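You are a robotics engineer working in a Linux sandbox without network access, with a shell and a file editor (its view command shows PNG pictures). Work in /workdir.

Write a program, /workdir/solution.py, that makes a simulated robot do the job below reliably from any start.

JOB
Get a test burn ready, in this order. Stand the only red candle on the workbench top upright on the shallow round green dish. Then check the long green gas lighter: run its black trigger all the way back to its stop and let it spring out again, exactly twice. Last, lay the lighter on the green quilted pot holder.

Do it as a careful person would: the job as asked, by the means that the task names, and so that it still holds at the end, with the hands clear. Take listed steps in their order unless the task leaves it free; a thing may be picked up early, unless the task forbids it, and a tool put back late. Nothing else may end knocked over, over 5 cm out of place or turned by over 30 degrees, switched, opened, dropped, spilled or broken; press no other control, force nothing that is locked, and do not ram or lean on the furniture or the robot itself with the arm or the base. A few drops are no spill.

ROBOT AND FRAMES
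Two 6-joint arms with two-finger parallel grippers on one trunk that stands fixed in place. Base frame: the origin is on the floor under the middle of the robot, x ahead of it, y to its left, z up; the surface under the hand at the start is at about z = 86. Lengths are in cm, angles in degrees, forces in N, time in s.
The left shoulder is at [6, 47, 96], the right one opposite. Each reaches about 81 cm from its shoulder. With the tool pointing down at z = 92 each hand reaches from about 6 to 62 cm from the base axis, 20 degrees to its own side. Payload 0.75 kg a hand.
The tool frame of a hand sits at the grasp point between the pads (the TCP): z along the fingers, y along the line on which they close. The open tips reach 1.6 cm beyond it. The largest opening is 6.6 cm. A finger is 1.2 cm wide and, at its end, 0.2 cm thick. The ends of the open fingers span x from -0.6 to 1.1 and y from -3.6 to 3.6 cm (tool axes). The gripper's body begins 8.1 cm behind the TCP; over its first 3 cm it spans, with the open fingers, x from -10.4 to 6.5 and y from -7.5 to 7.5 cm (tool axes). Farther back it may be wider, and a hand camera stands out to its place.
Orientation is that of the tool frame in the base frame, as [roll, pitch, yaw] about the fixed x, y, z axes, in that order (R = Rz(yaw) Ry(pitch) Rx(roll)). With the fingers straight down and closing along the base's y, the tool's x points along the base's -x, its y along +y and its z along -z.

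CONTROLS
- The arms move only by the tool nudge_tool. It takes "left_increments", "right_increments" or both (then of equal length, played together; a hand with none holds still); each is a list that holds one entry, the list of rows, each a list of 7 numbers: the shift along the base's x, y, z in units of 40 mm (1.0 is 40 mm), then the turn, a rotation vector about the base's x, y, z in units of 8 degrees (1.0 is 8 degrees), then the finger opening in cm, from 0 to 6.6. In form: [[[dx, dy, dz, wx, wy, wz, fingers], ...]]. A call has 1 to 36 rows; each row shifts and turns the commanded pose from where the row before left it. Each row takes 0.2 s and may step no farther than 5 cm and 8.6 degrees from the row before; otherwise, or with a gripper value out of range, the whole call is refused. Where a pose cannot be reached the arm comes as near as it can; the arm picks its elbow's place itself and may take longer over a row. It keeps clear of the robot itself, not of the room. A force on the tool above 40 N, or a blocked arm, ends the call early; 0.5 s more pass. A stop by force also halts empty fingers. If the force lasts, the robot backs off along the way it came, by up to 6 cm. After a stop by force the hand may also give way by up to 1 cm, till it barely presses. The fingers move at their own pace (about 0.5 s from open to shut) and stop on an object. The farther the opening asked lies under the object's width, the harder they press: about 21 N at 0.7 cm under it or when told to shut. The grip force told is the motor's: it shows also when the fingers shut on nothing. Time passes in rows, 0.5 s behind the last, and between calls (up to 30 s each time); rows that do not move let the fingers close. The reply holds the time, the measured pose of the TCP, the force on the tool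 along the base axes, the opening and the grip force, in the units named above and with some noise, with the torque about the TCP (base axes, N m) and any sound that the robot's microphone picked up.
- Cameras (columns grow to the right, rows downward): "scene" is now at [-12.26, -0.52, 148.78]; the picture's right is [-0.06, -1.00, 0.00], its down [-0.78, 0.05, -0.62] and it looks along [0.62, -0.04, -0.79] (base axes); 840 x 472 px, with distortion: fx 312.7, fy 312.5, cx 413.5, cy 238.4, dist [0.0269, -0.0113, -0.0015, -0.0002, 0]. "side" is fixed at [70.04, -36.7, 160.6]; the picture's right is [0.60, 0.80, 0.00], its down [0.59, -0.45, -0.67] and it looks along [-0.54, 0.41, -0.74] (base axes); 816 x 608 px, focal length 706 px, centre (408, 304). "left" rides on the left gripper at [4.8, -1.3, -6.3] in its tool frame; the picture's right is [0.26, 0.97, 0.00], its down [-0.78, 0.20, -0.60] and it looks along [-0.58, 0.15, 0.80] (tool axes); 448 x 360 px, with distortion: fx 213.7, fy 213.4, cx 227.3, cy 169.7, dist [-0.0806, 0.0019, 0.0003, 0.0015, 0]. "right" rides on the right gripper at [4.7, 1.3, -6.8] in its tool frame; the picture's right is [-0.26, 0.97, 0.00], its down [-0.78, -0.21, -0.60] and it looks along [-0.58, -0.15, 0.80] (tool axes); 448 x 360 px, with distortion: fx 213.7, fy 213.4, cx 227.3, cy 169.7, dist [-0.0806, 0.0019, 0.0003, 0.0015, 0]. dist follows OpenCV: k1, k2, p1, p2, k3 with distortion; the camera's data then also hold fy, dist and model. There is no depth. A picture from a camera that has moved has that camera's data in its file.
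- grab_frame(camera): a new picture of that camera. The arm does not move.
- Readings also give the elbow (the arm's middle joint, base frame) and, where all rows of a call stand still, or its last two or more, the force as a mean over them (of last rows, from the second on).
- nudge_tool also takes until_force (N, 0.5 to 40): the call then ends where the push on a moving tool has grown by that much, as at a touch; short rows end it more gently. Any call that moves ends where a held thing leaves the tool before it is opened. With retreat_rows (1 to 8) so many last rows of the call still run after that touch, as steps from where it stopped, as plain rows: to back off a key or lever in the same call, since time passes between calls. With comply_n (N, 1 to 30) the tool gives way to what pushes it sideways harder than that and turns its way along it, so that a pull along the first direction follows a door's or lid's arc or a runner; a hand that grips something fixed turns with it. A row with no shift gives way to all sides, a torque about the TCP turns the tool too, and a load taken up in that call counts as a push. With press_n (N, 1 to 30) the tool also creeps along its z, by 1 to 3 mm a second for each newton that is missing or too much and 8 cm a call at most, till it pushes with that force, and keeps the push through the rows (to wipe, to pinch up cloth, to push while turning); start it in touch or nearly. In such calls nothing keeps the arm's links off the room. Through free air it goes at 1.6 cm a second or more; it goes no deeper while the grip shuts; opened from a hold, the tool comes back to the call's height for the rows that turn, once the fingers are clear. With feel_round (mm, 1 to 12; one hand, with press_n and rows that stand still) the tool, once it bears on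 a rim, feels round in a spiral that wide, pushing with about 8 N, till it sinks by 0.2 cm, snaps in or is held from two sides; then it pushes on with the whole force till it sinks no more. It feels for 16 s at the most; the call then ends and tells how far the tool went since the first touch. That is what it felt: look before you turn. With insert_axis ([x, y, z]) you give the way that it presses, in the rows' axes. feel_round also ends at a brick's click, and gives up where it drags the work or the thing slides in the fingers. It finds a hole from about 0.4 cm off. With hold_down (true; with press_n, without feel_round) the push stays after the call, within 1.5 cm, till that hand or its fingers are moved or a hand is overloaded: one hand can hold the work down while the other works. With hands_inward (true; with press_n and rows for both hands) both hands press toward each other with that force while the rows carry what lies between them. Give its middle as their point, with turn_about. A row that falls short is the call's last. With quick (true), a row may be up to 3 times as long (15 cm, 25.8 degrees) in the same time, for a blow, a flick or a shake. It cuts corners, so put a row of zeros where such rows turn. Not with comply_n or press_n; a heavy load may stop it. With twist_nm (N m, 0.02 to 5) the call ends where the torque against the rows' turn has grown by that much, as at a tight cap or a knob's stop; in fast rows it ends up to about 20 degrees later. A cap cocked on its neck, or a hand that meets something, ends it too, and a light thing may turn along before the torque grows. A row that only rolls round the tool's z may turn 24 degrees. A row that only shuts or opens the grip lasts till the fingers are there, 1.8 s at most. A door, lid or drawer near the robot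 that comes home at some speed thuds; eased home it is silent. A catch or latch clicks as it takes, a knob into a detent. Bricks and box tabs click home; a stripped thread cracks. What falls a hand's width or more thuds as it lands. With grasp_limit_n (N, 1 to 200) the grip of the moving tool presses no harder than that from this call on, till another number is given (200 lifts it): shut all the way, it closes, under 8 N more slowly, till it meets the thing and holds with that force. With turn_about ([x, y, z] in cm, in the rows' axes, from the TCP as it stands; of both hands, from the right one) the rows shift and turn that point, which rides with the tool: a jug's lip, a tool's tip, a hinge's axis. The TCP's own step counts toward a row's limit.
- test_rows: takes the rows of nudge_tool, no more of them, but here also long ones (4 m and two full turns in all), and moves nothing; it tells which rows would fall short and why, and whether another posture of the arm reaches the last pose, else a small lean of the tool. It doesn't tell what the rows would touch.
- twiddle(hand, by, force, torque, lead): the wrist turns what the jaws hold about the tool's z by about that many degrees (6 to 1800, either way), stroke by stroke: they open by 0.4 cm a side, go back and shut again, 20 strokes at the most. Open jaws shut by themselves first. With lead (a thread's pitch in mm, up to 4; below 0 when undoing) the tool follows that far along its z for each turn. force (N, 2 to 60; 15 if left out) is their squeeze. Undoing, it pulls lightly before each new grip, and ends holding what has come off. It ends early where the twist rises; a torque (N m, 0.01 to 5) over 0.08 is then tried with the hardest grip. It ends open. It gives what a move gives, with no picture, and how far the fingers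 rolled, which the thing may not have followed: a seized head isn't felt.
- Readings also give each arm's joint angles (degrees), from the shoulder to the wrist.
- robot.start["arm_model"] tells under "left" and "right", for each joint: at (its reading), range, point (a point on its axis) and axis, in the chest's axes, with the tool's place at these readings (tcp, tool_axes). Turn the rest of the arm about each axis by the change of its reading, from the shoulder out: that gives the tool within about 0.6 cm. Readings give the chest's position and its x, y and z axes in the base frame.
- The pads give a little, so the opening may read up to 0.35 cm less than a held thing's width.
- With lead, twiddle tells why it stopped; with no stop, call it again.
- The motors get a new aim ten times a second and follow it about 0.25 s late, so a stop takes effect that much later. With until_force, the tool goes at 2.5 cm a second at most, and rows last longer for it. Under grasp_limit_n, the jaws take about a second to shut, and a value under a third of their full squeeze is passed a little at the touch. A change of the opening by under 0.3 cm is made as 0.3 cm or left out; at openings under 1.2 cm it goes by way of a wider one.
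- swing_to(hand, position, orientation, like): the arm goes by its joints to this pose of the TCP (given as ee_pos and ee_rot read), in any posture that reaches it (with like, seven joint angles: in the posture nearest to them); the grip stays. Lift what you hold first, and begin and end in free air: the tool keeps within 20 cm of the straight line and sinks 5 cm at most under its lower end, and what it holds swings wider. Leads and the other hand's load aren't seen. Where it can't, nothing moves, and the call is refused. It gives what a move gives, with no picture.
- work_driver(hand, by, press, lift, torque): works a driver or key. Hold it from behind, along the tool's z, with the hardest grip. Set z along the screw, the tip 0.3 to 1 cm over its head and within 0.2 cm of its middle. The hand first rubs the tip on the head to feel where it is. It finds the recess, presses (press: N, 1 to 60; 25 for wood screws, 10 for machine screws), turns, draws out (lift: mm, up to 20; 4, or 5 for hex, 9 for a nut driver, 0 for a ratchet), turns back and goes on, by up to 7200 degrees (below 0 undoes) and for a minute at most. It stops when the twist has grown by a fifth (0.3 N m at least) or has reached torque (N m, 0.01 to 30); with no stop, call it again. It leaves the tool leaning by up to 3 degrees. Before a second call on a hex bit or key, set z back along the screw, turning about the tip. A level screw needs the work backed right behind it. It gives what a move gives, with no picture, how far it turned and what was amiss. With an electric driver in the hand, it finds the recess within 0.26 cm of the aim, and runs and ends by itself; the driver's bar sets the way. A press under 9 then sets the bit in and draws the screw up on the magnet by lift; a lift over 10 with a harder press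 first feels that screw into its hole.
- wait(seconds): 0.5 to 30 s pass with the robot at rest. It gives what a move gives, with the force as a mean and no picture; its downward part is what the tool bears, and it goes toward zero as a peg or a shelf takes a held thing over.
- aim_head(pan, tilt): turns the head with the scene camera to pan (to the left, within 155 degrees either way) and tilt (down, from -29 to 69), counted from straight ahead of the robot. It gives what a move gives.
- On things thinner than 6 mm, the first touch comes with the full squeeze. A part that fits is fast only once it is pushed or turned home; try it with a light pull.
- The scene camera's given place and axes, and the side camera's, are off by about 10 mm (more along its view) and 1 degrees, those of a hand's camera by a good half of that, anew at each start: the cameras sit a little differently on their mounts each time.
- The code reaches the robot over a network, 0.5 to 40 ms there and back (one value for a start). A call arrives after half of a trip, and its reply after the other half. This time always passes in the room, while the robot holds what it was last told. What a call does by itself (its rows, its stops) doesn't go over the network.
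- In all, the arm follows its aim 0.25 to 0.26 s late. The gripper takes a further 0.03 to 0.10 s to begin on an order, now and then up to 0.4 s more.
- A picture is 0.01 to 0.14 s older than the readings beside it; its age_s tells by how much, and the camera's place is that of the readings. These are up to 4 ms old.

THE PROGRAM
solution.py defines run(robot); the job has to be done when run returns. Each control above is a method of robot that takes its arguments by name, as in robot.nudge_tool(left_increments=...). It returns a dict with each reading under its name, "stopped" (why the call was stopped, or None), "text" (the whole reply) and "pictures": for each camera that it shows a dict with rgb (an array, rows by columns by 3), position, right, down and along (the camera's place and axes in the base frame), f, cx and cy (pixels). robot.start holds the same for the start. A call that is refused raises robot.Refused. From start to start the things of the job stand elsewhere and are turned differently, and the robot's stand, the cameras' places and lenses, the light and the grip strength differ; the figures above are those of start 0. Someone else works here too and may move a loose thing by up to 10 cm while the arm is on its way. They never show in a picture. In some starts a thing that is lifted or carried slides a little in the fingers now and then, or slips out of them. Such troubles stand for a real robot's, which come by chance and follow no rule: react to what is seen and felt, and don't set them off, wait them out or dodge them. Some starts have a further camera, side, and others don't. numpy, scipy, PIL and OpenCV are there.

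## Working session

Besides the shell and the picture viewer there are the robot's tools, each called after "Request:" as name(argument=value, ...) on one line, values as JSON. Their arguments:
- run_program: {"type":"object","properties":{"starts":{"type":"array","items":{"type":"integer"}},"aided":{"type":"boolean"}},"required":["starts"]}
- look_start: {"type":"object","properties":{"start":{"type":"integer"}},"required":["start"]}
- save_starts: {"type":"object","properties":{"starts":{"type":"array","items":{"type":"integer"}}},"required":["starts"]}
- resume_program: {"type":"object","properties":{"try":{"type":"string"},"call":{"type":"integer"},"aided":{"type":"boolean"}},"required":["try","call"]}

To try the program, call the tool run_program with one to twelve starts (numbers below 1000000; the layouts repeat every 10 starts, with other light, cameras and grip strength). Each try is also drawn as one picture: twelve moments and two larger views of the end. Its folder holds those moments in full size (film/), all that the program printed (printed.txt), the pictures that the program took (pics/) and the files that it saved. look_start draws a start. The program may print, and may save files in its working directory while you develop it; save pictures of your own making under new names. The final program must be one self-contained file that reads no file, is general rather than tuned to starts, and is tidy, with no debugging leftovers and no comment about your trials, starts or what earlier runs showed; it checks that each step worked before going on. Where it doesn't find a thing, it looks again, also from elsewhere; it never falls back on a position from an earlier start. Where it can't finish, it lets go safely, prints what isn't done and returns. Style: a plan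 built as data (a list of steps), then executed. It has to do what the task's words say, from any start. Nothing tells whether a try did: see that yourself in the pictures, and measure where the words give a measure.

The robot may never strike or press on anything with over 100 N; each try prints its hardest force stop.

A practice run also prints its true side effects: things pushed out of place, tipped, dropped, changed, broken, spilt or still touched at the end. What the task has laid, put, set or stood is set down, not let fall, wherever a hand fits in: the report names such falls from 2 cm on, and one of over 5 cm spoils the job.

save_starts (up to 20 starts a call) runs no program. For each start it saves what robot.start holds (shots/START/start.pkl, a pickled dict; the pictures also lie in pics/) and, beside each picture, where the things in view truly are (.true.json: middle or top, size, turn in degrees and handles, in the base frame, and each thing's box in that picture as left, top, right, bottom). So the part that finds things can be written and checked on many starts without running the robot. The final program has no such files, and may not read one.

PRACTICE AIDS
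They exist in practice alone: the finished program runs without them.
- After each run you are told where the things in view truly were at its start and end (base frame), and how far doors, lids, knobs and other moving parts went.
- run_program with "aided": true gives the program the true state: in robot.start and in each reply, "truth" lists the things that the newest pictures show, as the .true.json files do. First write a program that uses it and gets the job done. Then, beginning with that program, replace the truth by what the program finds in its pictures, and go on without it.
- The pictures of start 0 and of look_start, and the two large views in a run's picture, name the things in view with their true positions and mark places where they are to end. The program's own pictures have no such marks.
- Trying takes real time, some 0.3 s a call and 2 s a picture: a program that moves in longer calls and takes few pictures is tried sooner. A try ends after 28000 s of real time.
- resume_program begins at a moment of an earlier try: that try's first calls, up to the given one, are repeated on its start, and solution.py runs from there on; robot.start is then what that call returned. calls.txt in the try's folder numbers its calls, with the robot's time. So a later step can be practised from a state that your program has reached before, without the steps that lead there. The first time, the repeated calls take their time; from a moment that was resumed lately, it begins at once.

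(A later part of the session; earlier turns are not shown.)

Request:
run_program(starts=[0], aided=true)

```text
start 0: the program ran to its end; ended at 25 s after 42 calls; force stops 0; side effects: none; picture: runs/002_start0/film.png
truly, at the start (base frame, cm): red candle middle [44.3, 0.7, 89.2], turned 28.0 degrees; candle dish middle [30.1, -22.3, 86.8], turned -101.0 degrees; lighter trigger middle [26.6, 0.3, 88.4], slid to -0.0 (shut 0.0, open 0.5); long gas lighter middle [26.0, 1.9, 87.0], turned 19.0 degrees; pot holder middle [32.0, 31.9, 86.6], turned 73.0 degrees; nail middle [52.7, 15.2, 90.2], turned -90.0 degrees; nail middle [52.7, 20.8, 90.2], turned -90.0 degrees; wicked tealight cup middle [51.5, 8.6, 87.3], turned -90.0 degrees; silicone candle mould middle [55.5, 18.0, 89.4], turned -90.0 degrees; nail middle [58.3, 15.2, 90.2], turned -90.0 degrees; wicked tealight cup middle [51.9, 2.8, 87.3], turned -90.0 degrees; nail middle [58.3, 20.8, 90.2], turned -90.0 degrees; kitchen scale tare button middle [49.1, -24.9, 87.9], slid to -0.0 (shut 0.0, open 0.2); wicked tealight cup middle [57.7, 8.6, 87.3], turned -90.0 degrees; wicked tealight cup middle [58.1, 2.8, 87.3], turned -90.0 degrees; kitchen scale middle [58.0, -19.9, 86.9], turned -93.0 degrees
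truly, at the end (base frame, cm): red candle middle [44.3, 0.7, 89.2], turned 28.0 degrees; candle dish middle [30.1, -22.3, 86.8], turned -101.0 degrees; lighter trigger middle [26.6, 0.3, 88.4], slid to -0.0 (shut 0.0, open 0.5); long gas lighter middle [26.0, 1.9, 87.0], turned 19.0 degrees; pot holder middle [32.0, 31.9, 86.6], turned 73.0 degrees; tool drawer middle [43.2, 59.7, 73.1], slid to 0.0 (shut 0.0, open 38.0); enamel saucepan middle [60.6, 64.5, 90.4], turned 52.0 degrees; wicked tealight cup middle [51.9, 2.8, 87.3], turned -90.0 degrees; wicked tealight cup middle [51.5, 8.6, 87.3], turned -90.0 degrees; kitchen scale middle [58.0, -19.9, 86.9], turned -93.0 degrees; packing drawer middle [43.2, -0.1, 73.1], slid to 0.0 (shut 0.0, open 38.0); wicked tealight cup middle [58.1, 2.8, 87.3], turned -90.0 degrees; nail middle [52.7, 15.2, 90.2], turned -90.0 degrees; wicked tealight cup middle [57.7, 8.6, 87.3], turned -90.0 degrees; probe thermometer middle [67.5, 47.8, 86.6], turned 167.0 degrees; battery cap middle [72.1, 43.2, 87.0], turned 167.0 degrees
truly, parts that move: lighter trigger slides from 0 (shut) to 5 (open) mm: -0 at the start, -0 to -0 on the way, -0 at the end; kitchen scale tare button slides from 0 (shut) to 2 (open) mm: -0 at the start, -0 to -0 on the way, -0 at the end; packing drawer slides from 0 (shut) to 380 (open) mm: 0 at the start, 0 to 0 on the way, 0 at the end; tool drawer slides from 0 (shut) to 380 (open) mm: 0 at the start, 0 to 0 on the way, 0 at the end
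7.0], 'yaw': -90.0, 'tilt': 0, 'foot_top_z': [86.7, 93.7]}, {'name': 'wicked tealight cup', 'centre': [51.9, 2.8, 87.3], 'size': [3.9, 3.9, 2.6], 'yaw': -90.0, 'tilt': 0, 'foot_top_z': [86.0, 88.6]}, {'name': 'nail', 'centre': [58.3, 20.8, 90.2], 'size': [0.7, 0.7, 7.0], 'yaw': -90.0, 'tilt': 0, 'foot_top_z': [86.7, 93.7]}, {'name': 'kitchen scale tare button', 'centre': [49.1, -24.9, 87.9], 'handles': [[49.1, -24.9, 88.1]], 'moves': 'slides', 'axis': [0.0, 0.0, -1.0], 'now': -0.0, 'shut_open': [0.0, 0.2]}, {'name': 'wicked tealight cup', 'centre': [57.7, 8.6, 87.3], 'size': [3.9, 3.9, 2.6], 'yaw': -90.0, 'tilt': 0, 'foot_top_z': [86.0, 88.6]}, {'name': 'wicked tealight cup', 'centre': [58.1, 2.8, 87.3], 'size': [3.9, 3.9, 2.6], 'yaw': -90.0, 'tilt': 0, 'foot_top_z': [86.0, 88.6]}, {'name': 'kitchen scale', 'centre': [58.0, -19.9, 86.9], 'size': [17.0, 22.0, 1.8], 'yaw': -93.0, 'tilt': 0, 'foot_top_z': [86.0, 87.8]}], 'pictures': {}}
{'stopped': None, 'text': 'every row is in reach', 'every row is in reach': '', 'pictures': {}}
side 16.9 [31.12, 59.99, 107.56] [-179.4, -0.7, 179.9] [-10.4, -6.0, -8.4] 6.59 0.1 None [] [-0.0]
side 18.0 [31.5, 60.23, 96.17] [-179.8, 0.2, -180.0] [1.7, 0.7, 6.9] 6.59 0.0 None [] [-0.0]
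open 18.7 [31.52, 60.25, 96.03] [-179.8, 0.2, -180.0] [3.4, 0.7, 8.0] 6.59 0.0 None [] [-0.0]
open 19.7 [31.49, 60.23, 95.99] [-179.8, 0.2, -180.0] [1.2, 2.0, 8.0] 5.0 0.0 None [] [-0.0]
open 20.6 [31.49, 60.23, 95.98] [-179.8, 0.1, -180.0] [-0.4, -0.2, 4.7] 3.5 0.0 None [] [-0.0]
open 21.6 [31.49, 60.23, 95.97] [-179.8, 0.1, -180.0] [0.2, 0.1, 4.1] 1.99 0.0 None [] [-0.0]
open 22.6 [31.49, 60.23, 95.96] [-179.8, 0.1, -180.0] [0.1, 0.3, 3.3] 1.01 0.2 None [] [-0.0]
open 23.5 [31.49, 60.23, 95.95] [-179.8, 0.1, -180.0] [0.5, -0.3, 4.6] 0.0 16.7 None [] [-0.0]
t: 24.6
left_ee_pos: [31.49, 60.23, 95.95]
left_ee_rot: [-179.8, 0.1, -180.0]
left_ft_force: [-0.4, -0.3, 4.2]
left_moment: [-0.04, -0.02, 0.0]
left_opening: 0.0
left_gripper_force: 16.4
left_joint angles: [-27.6, -9.9, 0.0, 120.7, 0.2, 69.3, -27.7]
left_elbow: [6.62, 47.3, 126.6]
right_ee_pos: [26.15, -12.59, 107.43]
right_ee_rot: [-179.4, -0.4, 180.0]
right_ft_force: [-1.4, -2.8, -1.5]
right_moment: [-0.06, -0.02, -0.01]
right_opening: 0.0
right_gripper_force: 16.5
right_joint angles: [59.6, 8.4, 0.0, 76.7, 0.1, 95.7, 59.5]
right_elbow: [11.2, -38.1, 124.79]
chest position: [0.01, 0.01, 96.01]
chest axes: [[1.0, 0.0, 0.0], [0.0, 1.0, 0.0], [0.0, 0.0, 1.0]]
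head pan, tilt: [-0.1, 52.0] []
```

```bash
cd /workdir; ls runs/002_start0 runs/002_start0/pics | head -40; cut -c1-420 runs/002_start0/printed.txt | grep -v -E "^(left_|right_|chest|head)" | head -34; head -5 runs/002_start0/calls.txt; df -h . | tail -1
```

```text
runs/002_start0:
calls.txt
film
film.png
log.pkl
pics
printed.txt
solution.py

runs/002_start0/pics:
000_left.json
000_left.png
000_right.json
000_right.png
000_scene.json
000_scene.png
000_side.json
000_side.png
003_left.json
003_left.png
028_left.json
028_left.png
029_right.json
029_right.png
031_left.json
031_left.png
032_right.json
032_right.png
034_left.json
034_left.png
035_right.json
035_right.png
037_left.json
037_left.png
038_right.json
038_right.png
041_left.json
041_left.png
042_right.json
042_right.png
<class 'list'> [{'name': 'red candle', 'centre': [44.3, 0.7, 89.2], 'size': [3.8, 3.8, 6.4], 'yaw': 28.0, 'tilt': 0, 'foot_top_z': [86.0, 92.4]}, {'name': 'candle dish', 'centre': [30.1, -22.3, 86.8], 'size': [11.2, 10.9, 1.5], 'yaw': -101.0, 'tilt': 0, 'foot_top_z': [86.0, 87.5]}, {'name': 'lighter trigger', 'centre': [26.6, 0.3, 88.4], 'handles': [[26.6, 0.3, 88.8]], 'moves': 'slides', 'axis': [0.0, 0.0, -1.0], 'no
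zero 1.3 [31.68, 15.98, 107.36] [179.4, -0.4, 180.0] [5.2, -5.8, 7.1] 6.59 0.1 None [] [-0.0]
t: 1.3
left joints allow a turn about the tool's z of: [220.0, -120.0]
['stopped', 'text', 't', 'left_ee_pos', 'left_ee_rot', 'left_ft_force', 'left_mean force', 'left_moment', 'left_opening', 'left_gripper_force', 'left_joint angles', 'left_elbow', 'right_ee_pos', 'right_ee_rot', 'right_ft_force', 'right_mean force', 'right_moment', 'right_opening', 'right_gripper_force', 'right_joint angles', 'right_elbow', "left joints allow a turn about the tool's z of", 'chest position', 'chest axe
zero 2.4 [31.68, 15.98, 107.36] [179.4, -0.4, 180.0] [4.3, -5.5, 5.5] 6.59 0.1 None [] [-0.0]
t: 2.4
left joints allow a turn about the tool's z of: [220.0, -120.0]
['stopped', 'text', 't', 'left_ee_pos', 'left_ee_rot', 'left_ft_force', 'left_mean force', 'left_moment', 'left_opening', 'left_gripper_force', 'left_joint angles', 'left_elbow', 'right_ee_pos', 'right_ee_rot', 'right_ft_force', 'right_mean force', 'right_moment', 'right_opening', 'right_gripper_force', 'right_joint angles', 'right_elbow', "left joints allow a turn about the tool's z of", 'chest position', 'chest axe
taken
['stopped', 'text', 'taken', 'truth', 'pictures']
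[{'name': 'red candle', 'centre': [44.3, 0.7, 89.2], 'size': [3.8, 3.8, 6.4], 'yaw': 28.0, 'tilt': 0, 'foot_top_z': [86.0, 92.4]}, {'name': 'candle dish', 'centre': [30.1, -22.3, 86.8], 'size': [11.2, 10.9, 1.5], 'yaw': -101.0, 'tilt': 0, 'foot_top_z': [86.0, 87.5]}, {'name': 'lighter trigger', 'centre': [26.6, 0.3, 88.4], 'handles': [[26.6, 0.3, 88.8]], 'moves': 'slides', 'axis': [0.0, 0.0, -1.0], 'now': -0.0, 'shut
up2mm 3.1 [31.68, 15.98, 107.36] [179.4, -0.4, 180.0] [1.7, -3.2, 0.5] 6.59 0.1 None [] [-0.0]
up2mm 3.9 [31.62, 16.05, 107.36] [179.2, -0.6, -180.0] [-3.9, 4.4, -7.0] 6.59 0.1 None [] [-0.0]
up2mm 4.6 [31.56, 16.12, 107.44] [179.0, -0.7, -180.0] [-7.4, 8.4, -10.2] 6.59 0.1 None [] [-0.0]
up2mm 5.3 [31.58, 16.08, 107.83] [179.2, -0.6, -180.0] [-7.9, 10.2, -11.5] 6.59 0.1 None [] [-0.0]
dn2mm 6.0 [31.58, 16.08, 107.84] [179.2, -0.6, -180.0] [-7.3, 8.2, -7.7] 6.59 0.0 None [] [-0.0]
dn2mm 6.8 [31.61, 16.04, 107.83] [179.3, -0.5, -180.0] [3.0, -3.0, 3.6] 6.59 0.1 None [] [-0.0]
dn2mm 7.5 [31.7, 15.96, 107.85] [179.5, -0.3, 180.0] [6.0, -7.7, 8.9] 6.59 0.1 None [] [-0.0]
dn2mm 8.2 [31.69, 15.98, 107.6] [179.4, -0.4, -180.0] [6.8, -8.4, 8.2] 6.59 0.1 None [] [-0.0]
dn2mm 9.1 [31.72, 15.95, 107.46] [179.5, -0.3, 180.0] [6.5, -6.4, 8.6] 6.59 0.1 None [] [-0.0]
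dn2mm 9.8 [31.69, 15.96, 107.11] [179.4, -0.4, -180.0] [8.3, -9.2, 7.3] 6.59 0.1 None [] [-0.0]
[1, 0, 0] 10.5 [35.25, 16.08, 107.0] [179.6, -0.3, 180.0] [-12.8, 14.2, -11.1] 6.59 0.1 None [] [-0.0]
[-1, 0, 0] 11.2 [32.22, 16.04, 106.4] [178.6, -1.0, 180.0] [12.2, -14.2, 8.2] 6.59 0.0 None [] [-0.0]
[0, 1, 0] 11.9 [31.85, 19.93, 106.94] [178.8, -1.0, -180.0] [11.4, -12.8, 8.1] 6.59 0.1 None [] [-0.0]
[0, -1, 0] 12.7 [31.56, 16.63, 107.63] [179.6, -0.2, 180.0] [-10.6, 13.1, -10.5] 6.59 0.1 None [] [-0.0]
[0, 0, 1] 13.4 [31.6, 16.46, 111.34] [179.6, -0.2, 180.0] [-12.1, 13.1, -12.9] 6.59 0.1 None [] [-0.0]
[0, 0, -1] 14.1 [31.87, 16.11, 107.13] [179.1, -0.6, -180.0] [9.1, -10.2, 7.7] 6.59 0.1 None [] [-0.0]
{'stopped': None, 'text': 'left hand would fall short: row 1 (row 1: the arm is stretched; short by 44.6 cm and 0.0 degrees; no clear posture reaches the last pose from here)', 'left hand would fall short': 'row 1 (row 1: the arm is stretched; short by 44.6 cm and 0.0 degrees; no clear posture reaches the last pose from here)', 'truth': [{'name': 'red candle', 'centre': [44.3, 0.7, 89.2], 'size': [3.8, 3.8, 6.4], 'ya
{'stopped': None, 'text': 'every row is in reach', 'every row is in reach': '', 'pictures': {}}
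side 16.9 [31.12, 59.99, 107.56] [-179.4, -0.7, 179.9] [-10.4, -6.0, -8.4] 6.59 0.1 None [] [-0.0]
side 18.0 [31.5, 60.23, 96.17] [-179.8, 0.2, -180.0] [1.7, 0.7, 6.9] 6.59 0.0 None [] [-0.0]
open 18.7 [31.52, 60.25, 96.03] [-179.8, 0.2, -180.0] [3.4, 0.7, 8.0] 6.59 0.0 None [] [-0.0]
open 19.7 [31.49, 60.23, 95.99] [-179.8, 0.2, -180.0] [1.2, 2.0, 8.0] 5.0 0.0 None [] [-0.0]
1 1.3 s nudge_tool
2 2.4 s nudge_tool
3 2.4 s grab_frame
4 3.1 s nudge_tool
5 3.9 s nudge_tool
/dev/vda        252G  1.5G   80G   2% /
```

```bash
cd /workdir; cat > mont.py <<'EOF'
import sys,cv2,numpy as np,glob
def mont(ims,out,n=4,gamma=0.7,scale=1):
    ims=[cv2.imread(i) if isinstance(i,str) else i for i in ims]
    h=max(i.shape[0] for i in ims);w=max(i.shape[1] for i in ims)
    ims=[cv2.copyMakeBorder(i,0,h-i.shape[0],0,w-i.shape[1],0) for i in ims]
    while len(ims)%n: ims.append(ims[0]*0)
    im=np.vstack([np.hstack(ims[j:j+n]) for j in range(0,len(ims),n)])
    im=(255*(im/255.)**gamma).astype('uint8')
    if scale!=1: im=cv2.resize(im,None,fx=scale,fy=scale,interpolation=cv2.INTER_AREA if scale<1 else cv2.INTER_CUBIC)
    cv2.imwrite(out,im)
if __name__=='__main__':
    ims=[]
    for f in sys.argv[3:]:
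        im=cv2.imread(f); cv2.putText(im,f.split('/')[-1][:-4],(4,14),0,.45,(255,255,0),1); ims.append(im)
    mont(ims,'v/a.png',int(sys.argv[1]),scale=float(sys.argv[2]))
EOF
python3 mont.py 4 1 $(ls runs/002_start0/pics/*.png | tail -12)
```

```text
(no output)
```

View /workdir/v/a.png

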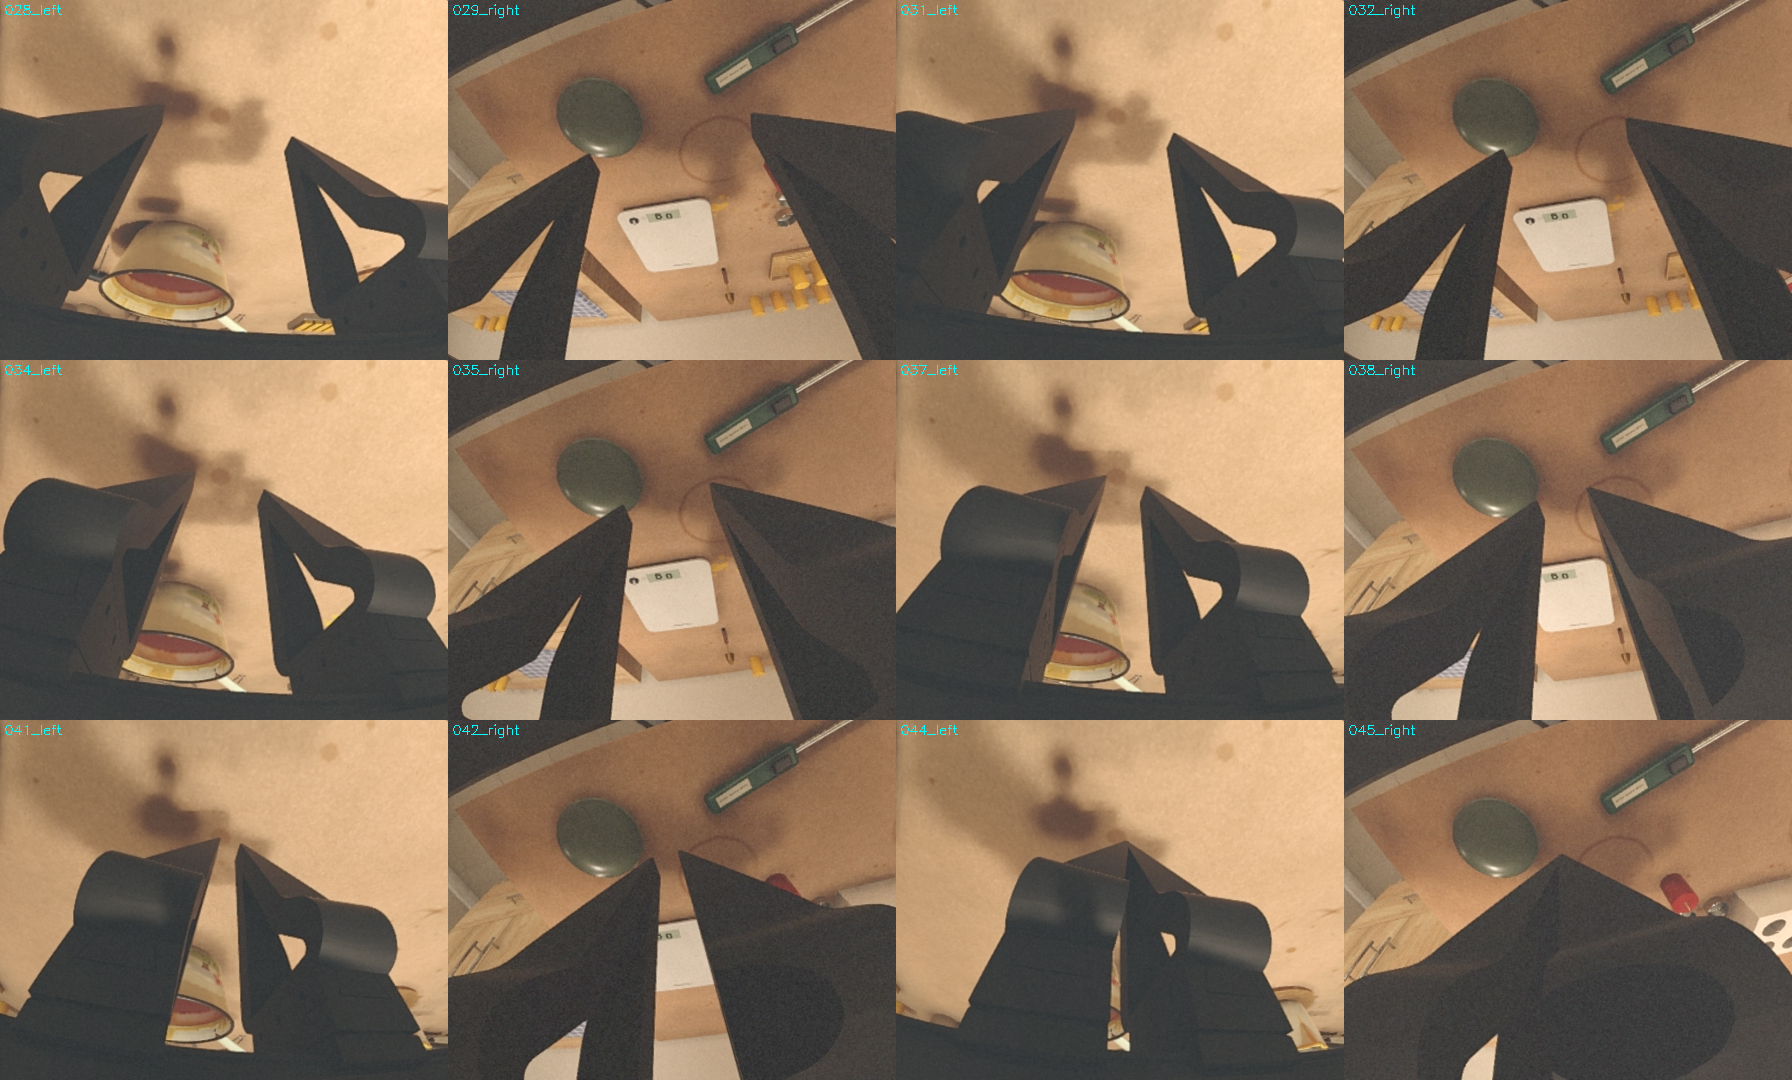

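```bash
cd /workdir; cat > geo.py <<'EOF'
import numpy as np, cv2, pickle, json
from scipy.spatial.transform import Rotation as Rot
np.set_printoptions(precision=2,suppress=True,linewidth=160)
def pose(r,h): return np.array(r[h+'_ee_pos']),Rot.from_euler('xyz',r[h+'_ee_rot'],degrees=True).as_matrix()
def camR(p): 
    u,_,vt=np.linalg.svd(np.array([p['right'],p['down'],p['along']]).T); return u@vt
def projc(p,X):
    X=np.atleast_2d(X);x=X[:,0]/X[:,2];y=X[:,1]/X[:,2]
    k1,k2,p1,p2,k3=p.get('dist',[0]*5);r2=x*x+y*y;s=1+k1*r2+k2*r2**2+k3*r2**3
    return np.c_[p['f']*(x*s+2*p1*x*y+p2*(r2+2*x*x))+p['cx'],p.get('fy',p['f'])*(y*s+p1*(r2+2*y*y)+2*p2*x*y)+p['cy']]
def proj(p,X): return projc(p,(np.atleast_2d(X)-np.array(p['position']))@camR(p))
def start(i): return pickle.load(open(f'/workdir/shots/{i}/start.pkl','rb'))
def truth(i,c='scene'): return {t['name']:t for t in json.load(open(f'/workdir/shots/{i}/pics/000_{c}.true.json'))['things']}
EOF
python3 -c "
from geo import *
from mont import mont
ims=[]
for i in range(6):
    s=start(i)
    for h in ('left','right'):
        P,R=pose(s,h);p=s['pictures'][h]
        print(i,h,R.T@(p['position']-P),R.T@p['along'],R.T@p['right'],p['cx'],p['cy'],p['dist'])
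        im=cv2.resize(p['rgb'][70:210,100:350,::-1],None,fx=2.5,fy=2.5,interpolation=cv2.INTER_CUBIC)
        for X in ([.6,3.3,1.6],[-.6,3.3,1.6],[.6,-3.3,1.6],[-.6,-3.3,1.6],[0,0,0]):
            u=(proj(p,P+R@X)[0]-[100,70])*2.5; cv2.circle(im,tuple(int(x) for x in u),3,(0,255,255),-1)
        ims.append(im)
mont(ims[:9],'v/a.png',3)
"
```

```text
0 left [ 4.95 -1.37 -6.33] [-0.58  0.15  0.8 ] [ 0.25  0.97 -0.  ] 227.3 169.7 [-0.08  0.    0.    0.    0.  ]
0 right [ 4.72  1.19 -6.85] [-0.58 -0.15  0.8 ] [-0.26  0.97 -0.  ] 227.3 169.7 [-0.08  0.    0.    0.    0.  ]
1 left [ 4.83 -1.35 -6.82] [-0.58  0.15  0.8 ] [0.26 0.97 0.  ] 227.3 169.7 [-0.08  0.    0.    0.    0.  ]
1 right [ 4.75  1.18 -6.88] [-0.58 -0.15  0.8 ] [-0.26  0.97 -0.  ] 227.3 169.7 [-0.08  0.    0.    0.    0.  ]
2 left [ 5.03 -1.38 -6.66] [-0.58  0.15  0.8 ] [ 0.26  0.97 -0.  ] 227.3 169.7 [-0.08  0.    0.    0.    0.  ]
2 right [ 4.77  1.2  -6.87] [-0.58 -0.15  0.8 ] [-0.26  0.97 -0.  ] 227.3 169.7 [-0.08  0.    0.    0.    0.  ]
3 left [ 4.84 -1.37 -6.8 ] [-0.58  0.15  0.8 ] [ 0.26  0.97 -0.  ] 227.3 169.7 [-0.08  0.    0.    0.    0.  ]
3 right [ 4.74  1.2  -6.85] [-0.58 -0.15  0.8 ] [-0.26  0.97 -0.  ] 227.3 169.7 [-0.08  0.    0.    0.    0.  ]
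4 left [ 4.84 -1.34 -6.8 ] [-0.58  0.15  0.8 ] [0.26 0.97 0.  ] 227.3 169.7 [-0.08  0.    0.    0.    0.  ]
4 right [ 4.76  1.18 -6.87] [-0.58 -0.15  0.8 ] [-0.26  0.97  0.  ] 227.3 169.7 [-0.08  0.    0.    0.    0.  ]
5 left [ 4.83 -1.33 -6.78] [-0.58  0.15  0.8 ] [ 0.26  0.97 -0.  ] 227.3 169.7 [-0.08  0.    0.    0.    0.  ]
5 right [ 4.75  1.16 -6.85] [-0.58 -0.15  0.8 ] [-0.25  0.97 -0.  ] 227.3 169.7 [-0.08  0.    0.    0.    0.  ]
```

View /workdir/v/a.png

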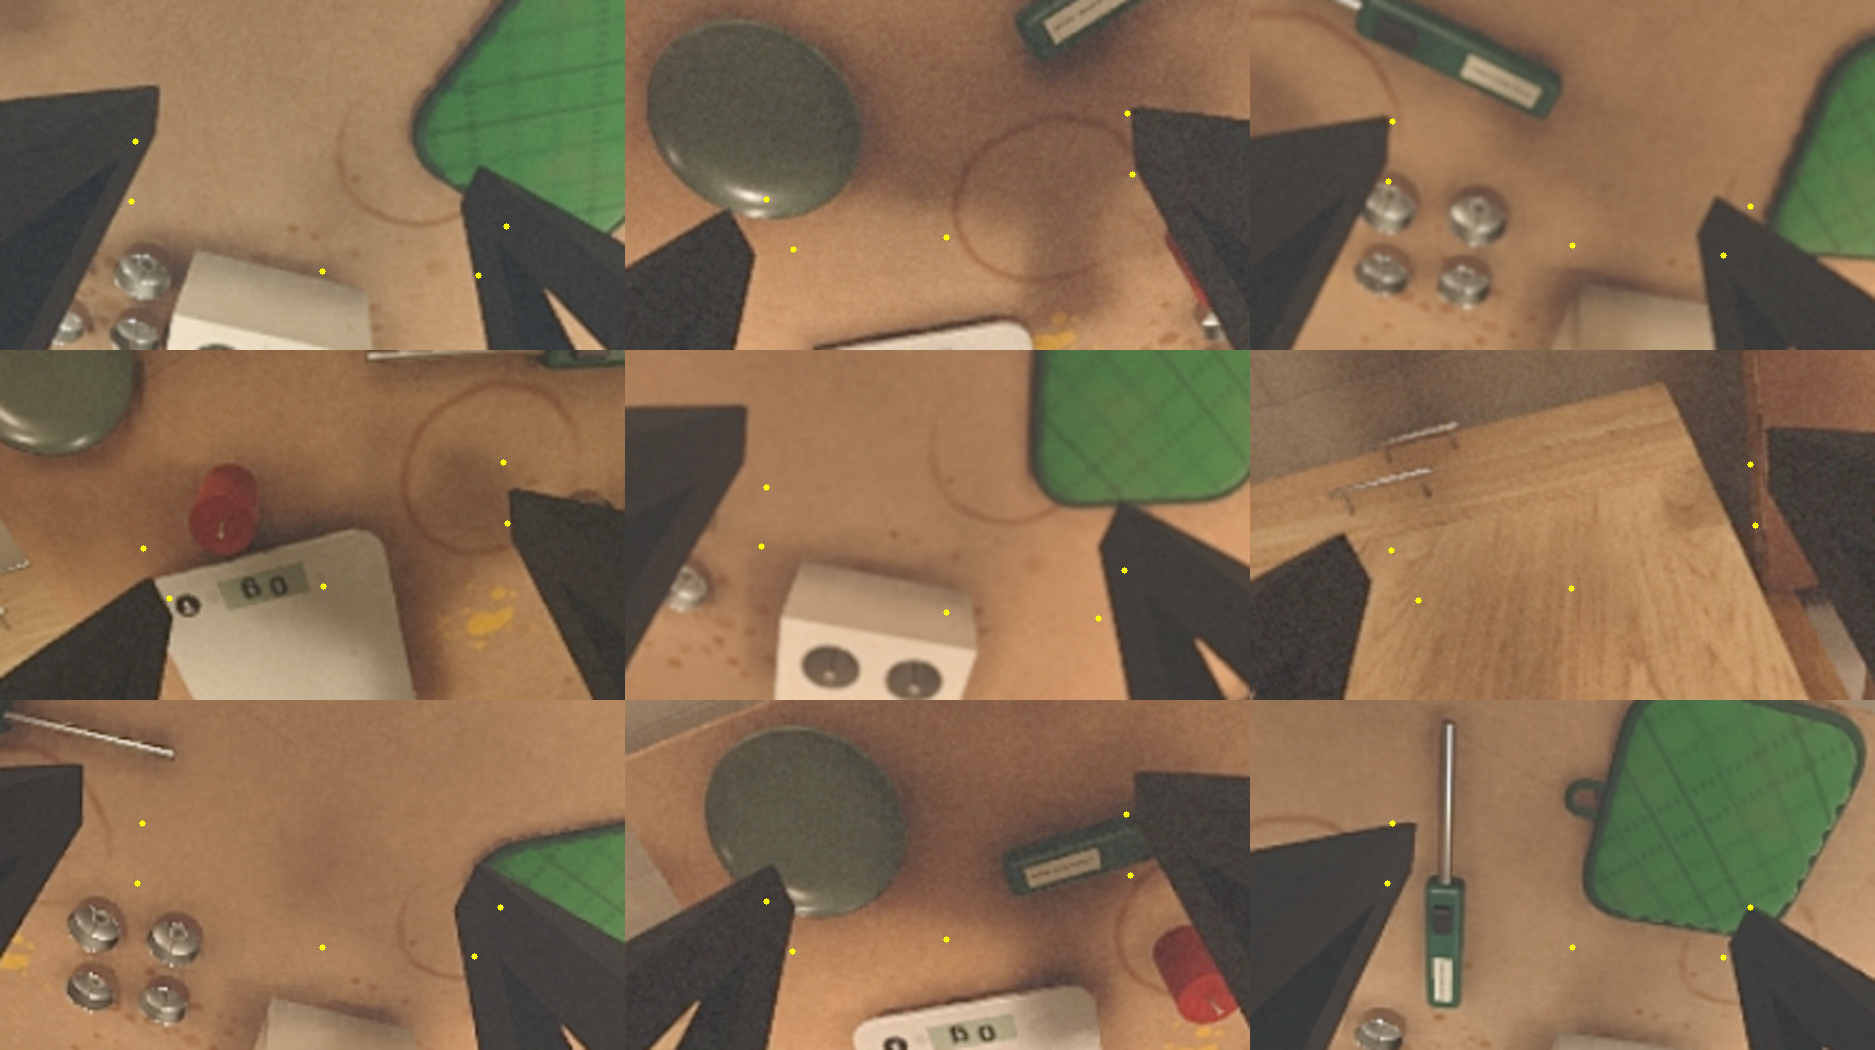

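Request:
save_starts(starts=[20,21,22,23,24,25,26,27,28,29,30,31,32,33,34,35,36,37,38,39])

```text
shots/20: start.pkl, pics/000_scene.true.json, pics/000_right.true.json, pics/000_left.true.json, pics/000_side.true.json
shots/21: start.pkl, pics/000_scene.true.json, pics/000_right.true.json, pics/000_left.true.json, pics/000_side.true.json
shots/22: start.pkl, pics/000_scene.true.json, pics/000_right.true.json, pics/000_left.true.json, pics/000_side.true.json
shots/23: start.pkl, pics/000_scene.true.json, pics/000_right.true.json, pics/000_left.true.json, pics/000_side.true.json
shots/24: start.pkl, pics/000_scene.true.json, pics/000_right.true.json, pics/000_left.true.json, pics/000_side.true.json
shots/25: start.pkl, pics/000_scene.true.json, pics/000_right.true.json, pics/000_left.true.json, pics/000_side.true.json
shots/26: start.pkl, pics/000_scene.true.json, pics/000_right.true.json, pics/000_left.true.json, pics/000_side.true.json
shots/27: start.pkl, pics/000_scene.true.json, pics/000_right.true.json, pics/000_left.true.json, pics/000_side.true.json
shots/28: start.pkl, pics/000_scene.true.json, pics/000_right.true.json, pics/000_left.true.json, pics/000_side.true.json
shots/29: start.pkl, pics/000_scene.true.json, pics/000_right.true.json, pics/000_left.true.json, pics/000_side.true.json
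shots/30: start.pkl, pics/000_scene.true.json, pics/000_right.true.json, pics/000_left.true.json, pics/000_side.true.json
shots/31: start.pkl, pics/000_scene.true.json, pics/000_right.true.json, pics/000_left.true.json, pics/000_side.true.json
shots/32: start.pkl, pics/000_scene.true.json, pics/000_right.true.json, pics/000_left.true.json, pics/000_side.true.json
shots/33: start.pkl, pics/000_scene.true.json, pics/000_right.true.json, pics/000_left.true.json, pics/000_side.true.json
shots/34: start.pkl, pics/000_scene.true.json, pics/000_right.true.json, pics/000_left.true.json, pics/000_side.true.json
shots/35: start.pkl, pics/000_scene.true.json, pics/000_right.true.json, pics/000_left.true.json, pics/000_side.true.json
shots/36: start.pkl, pics/000_scene.true.json, pics/000_right.true.json, pics/000_left.true.json, pics/000_side.true.json
shots/37: start.pkl, pics/000_scene.true.json, pics/000_right.true.json, pics/000_left.true.json, pics/000_side.true.json
shots/38: start.pkl, pics/000_scene.true.json, pics/000_right.true.json, pics/000_left.true.json, pics/000_side.true.json
shots/39: start.pkl, pics/000_scene.true.json, pics/000_right.true.json, pics/000_left.true.json, pics/000_side.true.json
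```

```bash
cd /workdir; cat > fingerba.py <<'EOF'
from geo import *
from scipy.optimize import least_squares
from scipy.sparse import lil_matrix
from mont import mont
# model: xa,ya (outer tip corner), da(x,y per z), xb, yb (inner corner), db
def segs(m,o):
    xa,ya,ax,ay,xb,yb,bx,by,dz=m; out=[]
    for s in (-1,1):
        A=np.array([xa,s*(o/2+ya),1.6+dz]);B=np.array([xb,s*(o/2+yb),1.6-dz]);A2=np.array([xa,s*(o/2+yb),1.6+dz])
        L=[(A+2.6*np.array([ax,s*ay,-1]),A,14),(A2,B,6),(B,B+4.5*np.array([bx,s*by,-1]),18)]
        out+=[(a,b,n) if s<0 else (b,a,n) for a,b,n in L]
    return out
def pts(m,o):
    P=[];T=[]
    for a,b,n in segs(m,o):
        e=.15/np.linalg.norm(b-a)
        t=np.linspace(e,1-e,n)[:,None];P.append(a+t*(b-a));T.append(np.tile((b-a)/np.linalg.norm(b-a),(n,1)))
    return np.vstack(P),np.vstack(T)
def pr(d,c,X): return projc(d['p'],(X-d['C']-c[:3])@(Rot.from_rotvec(c[3:],degrees=True).as_matrix()@d['R']))
def samp(im,u): return cv2.remap(im,u[...,0].astype('f4'),u[...,1].astype('f4'),cv2.INTER_LINEAR,borderMode=cv2.BORDER_REPLICATE)
def mk(p,P,R,o,g):
    gr=cv2.GaussianBlur(p['rgb'].astype('f4'),(0,0),.8).max(2)
    return dict(p=p,C=R.T@(p['position']-P),R=R.T@camR(p),o=o,g=g,im=gr)
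D=[]
for i in range(40):
    s=start(i)
    for h in ('left','right'): D.append(mk(s['pictures'][h],*pose(s,h),s[h+'_opening'],len(D)))
G=len(D)
for tag,r in pickle.load(open('runs/002_start0/log.pkl','rb')):
    if tag=='open': last=r
    if tag=='pic':
        h=list(r['pictures'])[0]
        d=mk(r['pictures'][h],*pose(last,h),last[h+'_opening'],int(h=='right'))
        if last[h+'_opening']>6: print(h,d['C'],D[d['g']]['C'])
        d['C']=D[d['g']]['C'];d['R']=D[d['g']]['R']
        if last[h+'_opening']>3: D.append(d)
d=D[0]
def r0(x):
    S=segs(np.r_[x[:8],0],6.59);c=np.r_[x[8:],0,0,0];out=[]
    obs=[[(40,118),(160,105)],[(163,105),(162,122)],[(162,122),(83,280)],[(294,138),(400,197)],[(292,137),(285,152)],[(285,152),(314,308)]]
    for (a,b,n),q in zip(S,obs):
        u=pr(d,c,np.array([a,b]));t=u[1]-u[0];t/=np.linalg.norm(t);out+=list((np.array(q)-u[0])@[t[1],-t[0]])
    return np.r_[out,(x[:8]-m0)*[3,10,1,1,3,30,1,30],x[8:]*.1]
m0=np.array([.45,.15,.35,.4,-.45,0,-.2,0]);x=least_squares(r0,np.r_[m0,0,0,0]).x;print(x);m=np.r_[x[:8],0]
def normals(d,c,P,T):
    u=pr(d,c,P);t=pr(d,c,P+.01*T)-u;t/=np.linalg.norm(t,axis=1)[:,None];return u,np.c_[t[:,1],-t[:,0]]
def coarse(d):
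    P,T=pts(m,d['o']);u,n=normals(d,np.zeros(6),P,T)
    g=np.stack(np.meshgrid(np.arange(-2,2.01,.13),np.arange(-2,2.01,.13),np.arange(-2.4,2.41,.3)),-1).reshape(-1,3)
    X=((P-d['C'])@d['R'])[None]-g[:,None]
    U=projc(d['p'],X.reshape(-1,3)).reshape(len(g),-1,2)
    L=np.log(d['im']+5)
    sc=np.clip(samp(L,U+4*n)-samp(L,U-4*n),-.7,.7).sum(1)
    return np.r_[d['R']@g[sc.argmax()],0,0,0]
C=np.array([coarse(d) for d in D[:G]])
def edges(d,c,w):
    P,T=pts(m,d['o']);u,n=normals(d,c,P,T);s=np.arange(-w,w+.01,.25)
    v=samp(d['im'],u[:,None]+(s[:,None]+.75)*n[:,None])-samp(d['im'],u[:,None]+(s[:,None]-.75)*n[:,None])
    k=v.argmax(1);ok=(v.max(1)>10)&(k>0)&(k<len(s)-1)&(u>2).all(1)&(u<[445,357]).all(1)
    return u+s[k][:,None]*n,n,ok
for w in (8,5,3,3):
    E=[edges(d,C[d['g']],w) for d in D]
    def res(x):
        mm=x[:9];cc=x[9:].reshape(-1,6);PP={}
        for d in D:
            if d['o'] not in PP: PP[d['o']]=pts(mm,d['o'])[0]
        return np.r_[np.concatenate([((pr(d,cc[d['g']],PP[d['o']])-e[0])*e[1]).sum(1)*e[2] for d,e in zip(D,E)])/.5,(cc/[.6,.6,.6,1,1,1]).ravel()]
    N=76;S=lil_matrix((len(D)*N+G*6,9+G*6));S[:len(D)*N,:9]=1
    for i,d in enumerate(D): S[i*N:i*N+N,9+6*d['g']:15+6*d['g']]=1
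    for j in range(G*6): S[len(D)*N+j,9+j]=1
    o=least_squares(res,np.r_[m,C.ravel()],jac_sparsity=S,loss='soft_l1',f_scale=2,max_nfev=25,x_scale='jac',tr_options=dict(atol=1e-10,btol=1e-10));m=o.x[:9];C=o.x[9:].reshape(-1,6)
    print(w,np.round(m,3).tolist(),np.sqrt(np.mean(o.fun[:len(D)*N]**2))*.5,C.mean(0),C.std(0))
print(C[0::2].mean(0),C[1::2].mean(0)); Cc=np.array([d['R'].T@c[:3] for d,c in zip(D,C)]);print(Cc.std(0),abs(Cc).max(0),abs(C).max(0))
print(np.sqrt((o.fun[:len(D)*N].reshape(-1,N)**2).mean(1))*.5)
print(o.fun[:len(D)*N].reshape(-1,N).mean(0)*.5)
pickle.dump((m,C),open('fingers.pkl','wb'))
EOF
time python3 fingerba.py
```

```text
left [ 4.93 -1.38 -6.31] [ 4.95 -1.37 -6.33]
right [ 4.72  1.19 -6.84] [ 4.72  1.19 -6.85]
[ 0.45  0.15  0.22  0.35 -0.45  0.   -0.3   0.07 -0.32  0.13 -1.84]
8 [0.771, 0.23, 0.21, 0.403, -0.19, -0.012, -0.355, 0.096, -0.001] 0.5495922407722442 [ 0.    0.1  -0.1  -0.15 -0.01 -0.01] [0.5  0.36 0.59 0.32 0.33 0.36]
5 [0.77, 0.226, 0.205, 0.419, -0.199, -0.009, -0.356, 0.098, 0.004] 0.38677980678260904 [ 0.    0.1  -0.1  -0.15 -0.02 -0.02] [0.5  0.36 0.59 0.33 0.35 0.36]
3 [0.774, 0.223, 0.206, 0.417, -0.193, -0.012, -0.356, 0.097, 0.002] 0.24864932411541132 [ 0.    0.1  -0.09 -0.15 -0.01 -0.02] [0.5  0.36 0.59 0.33 0.33 0.37]
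3 [0.775, 0.225, 0.206, 0.415, -0.191, -0.013, -0.357, 0.098, 0.002] 0.23738198872049515 [ 0.    0.1  -0.09 -0.15 -0.01 -0.02] [0.5  0.36 0.59 0.33 0.33 0.36]
[-0.03  0.08 -0.29 -0.23 -0.   -0.06] [ 0.04  0.12  0.11 -0.08 -0.03  0.02]
[0.33 0.4  0.67] [0.94 1.21 1.86] [1.29 1.07 1.96 0.84 0.8  0.92]
[0.17 0.14 0.25 0.25 0.18 0.26 0.15 0.18 0.17 0.14 0.21 0.31 0.18 0.14 0.13 0.2  0.17 0.27 0.17 0.19 0.14 0.17 0.33 0.17 0.18 0.22 0.27 0.31 0.19 0.36 0.16
 0.44 0.19 0.16 0.26 0.14 0.13 0.18 0.34 0.38 0.39 0.26 0.29 0.28 0.2  0.25 0.16 0.15 0.2  0.15 0.2  0.2  0.16 0.14 0.16 0.18 0.21 0.3  0.16 0.21 0.29 0.15
 0.29 0.16 0.16 0.22 0.28 0.53 0.14 0.15 0.12 0.16 0.16 0.38 0.4  0.18 0.3  0.15 0.54 0.29 0.16 0.29 0.15 0.18 0.17 0.18]
[-0.01  0.   -0.01  0.01 -0.04 -0.01  0.02 -0.    0.    0.   -0.02  0.    0.03  0.    0.06 -0.    0.   -0.02 -0.04 -0.    0.02  0.01 -0.   -0.02 -0.04  0.01
  0.03 -0.02  0.01  0.02  0.04 -0.02 -0.03 -0.05 -0.02 -0.04 -0.03  0.01  0.06  0.03 -0.01 -0.01 -0.06 -0.06 -0.03  0.    0.02 -0.04 -0.05  0.03  0.02  0.01
 -0.01  0.02  0.01 -0.02 -0.03  0.02 -0.01 -0.03 -0.01  0.02  0.    0.06 -0.02 -0.06  0.    0.01 -0.02 -0.01 -0.06 -0.05 -0.05 -0.04 -0.03  0.  ]
real	0m7.637s
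user	0m7.139s
sys	0m0.918s
```

```bash
cd /workdir; cat > solution.py <<'EOF'
import numpy as np, pickle
from scipy.spatial.transform import Rotation as Rot
LOG=[]
def down(yaw): return Rot.from_euler('xyz',[180,0,yaw],degrees=True).as_matrix()
def run(robot):
    S={'r':robot.start,'left':6.6,'right':6.6,'T':{t['name']:t for t in robot.start['truth']}}
    def upd(r):
        for t in r.get('truth',[]): S['T'][t['name']]=t
    def pose(h): r=S['r'];return np.array(r[h+'_ee_pos']),Rot.from_euler('xyz',r[h+'_ee_rot'],degrees=True).as_matrix()
    def show(tag,h):
        r=S['r'];T=S['T']
        print(tag,r['t'],r[h+'_ee_pos'],r[h+'_ee_rot'],r[h+'_ft_force'],r[h+'_opening'],r[h+'_gripper_force'],r['stopped'],T['lighter trigger']['now'],T['lighter trigger']['centre'],[l for l in r['text'].split('\n') if not l.startswith(('left','right','chest','head','t:'))])
    def nudge(h,rows,**k):
        S['r']=robot.nudge_tool(**{h+'_increments':[[list(map(float,x)) for x in rows]]},**k);upd(S['r'])
    def shift(h,d,w=(0,0,0),step=3,**k):
        d=np.array(d,float);w=np.array(w,float)
        n=int(max(1,np.ceil(np.linalg.norm(d)/step),np.ceil(np.linalg.norm(w)/7)))
        nudge(h,[list(d/n/4)+list(w/n/8)+[S[h]]]*n,**k)
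    def go(h,p,R,n=2):
        for i in range(n):
            P,Q=pose(h);shift(h,p-P,Rot.from_matrix(R@Q.T).as_rotvec(degrees=True))
    def grip(h,o): S[h]=o;shift(h,[0,0,0])
    def pic(c,tag):
        r=robot.grab_frame(camera=c);upd(r);LOG.append(dict(tag=tag,cam=c,p=r['pictures'][c],r={k:v for k,v in S['r'].items() if k not in('truth','pictures')},T=dict(S['T'])))
    T=S['T']
    go('left',[25,62,108],down(180),1);go('right',[25,-55,108],down(180),1)
    S['r']=robot.aim_head(pan=5,tilt=52);pic('scene','survey');pic('left','park');pic('right','park')
    h='right';R=down(215)
    for z in (104,98,95):
        c=np.array(T['red candle']['centre']);go(h,[c[0],c[1],z],R);pic(h,'candle')
    go(h,[c[0],c[1],90.5],R);pic(h,'candle');grip(h,0);show('grip',h);pic(h,'held');print(T['red candle'])
    shift(h,[0,0,5]);pic(h,'held');pic('scene','held');print(T['red candle']);show('lift',h)
    d=np.array(T['candle dish']['centre']);go(h,[d[0],d[1],95],R);pic(h,'held');show('over',h);print(T['red candle'])
    go(h,[d[0],d[1],92.5],R,1);pic(h,'held')
    for i in range(14):
        shift(h,[0,0,-.25]);show('set',h);print('     ',T['red candle']['centre'],T['red candle']['tilt'])
        if S['r'][h+'_ft_force'][2]>20:break
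    pic(h,'held');grip(h,6.6);pic(h,'placed');shift(h,[0,0,6]);pic(h,'placed');shift(h,[0,0,6]);pic(h,'placed');print(T['red candle'])
    go('right',[25,-55,108],down(180),1);pic('scene','survey')
    h='left';L=T['long gas lighter'];yaw=L['yaw']+90
    if abs((yaw-130+180)%360-180)>140: yaw+=180
    R=down(yaw)
    for z in (102,97,93.5,92):
        c=np.array(T['lighter trigger']['centre'])-.29*R[:,0];go(h,[c[0],c[1],z],R);pic(h,'lighter')
    grip(h,0);pic(h,'shut');pic('side','shut')
    for i in range(20):
        shift(h,[0,0,-.2]);show('press',h)
        if i%3==2:pic(h,'press')
        if S['r'][h+'_ft_force'][2]>33 or S['r']['stopped']:break
    pic(h,'press');pic('side','press')
    for i in range(10):
        shift(h,[0,0,.3]);show('rel',h)
    shift(h,[0,0,2]);grip(h,6.6);pic(h,'lighter')
    L=T['long gas lighter'];a=np.radians(L['yaw']+90);ax=np.array([np.cos(a),np.sin(a),0]);c=np.array(L['centre'])-4.5*ax-.29*R[:,0]
    for z in (93,90,88.3): go(h,[c[0],c[1],z],R);pic(h,'lighter');show('dn',h)
    grip(h,0);show('grip',h);pic(h,'lheld');shift(h,[0,0,4]);pic(h,'lheld');print(T['long gas lighter']);show('lift',h)
    d=np.array(T['pot holder']['centre']);go(h,[d[0],d[1],92.5],R);pic(h,'lheld');pic('scene','lheld');show('over',h);print(T['long gas lighter'])
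    for i in range(16):
        shift(h,[0,0,-.3]);show('set',h);print('     ',T['long gas lighter']['centre'],T['long gas lighter']['tilt'])
        if S['r'][h+'_ft_force'][2]>20:break
    grip(h,6.6);shift(h,[0,0,8]);pic(h,'lplaced');go('left',[25,62,108],down(180),1);pic('scene','end')
    pickle.dump(LOG,open('log.pkl','wb'))
EOF
```

```text
(no output)
```

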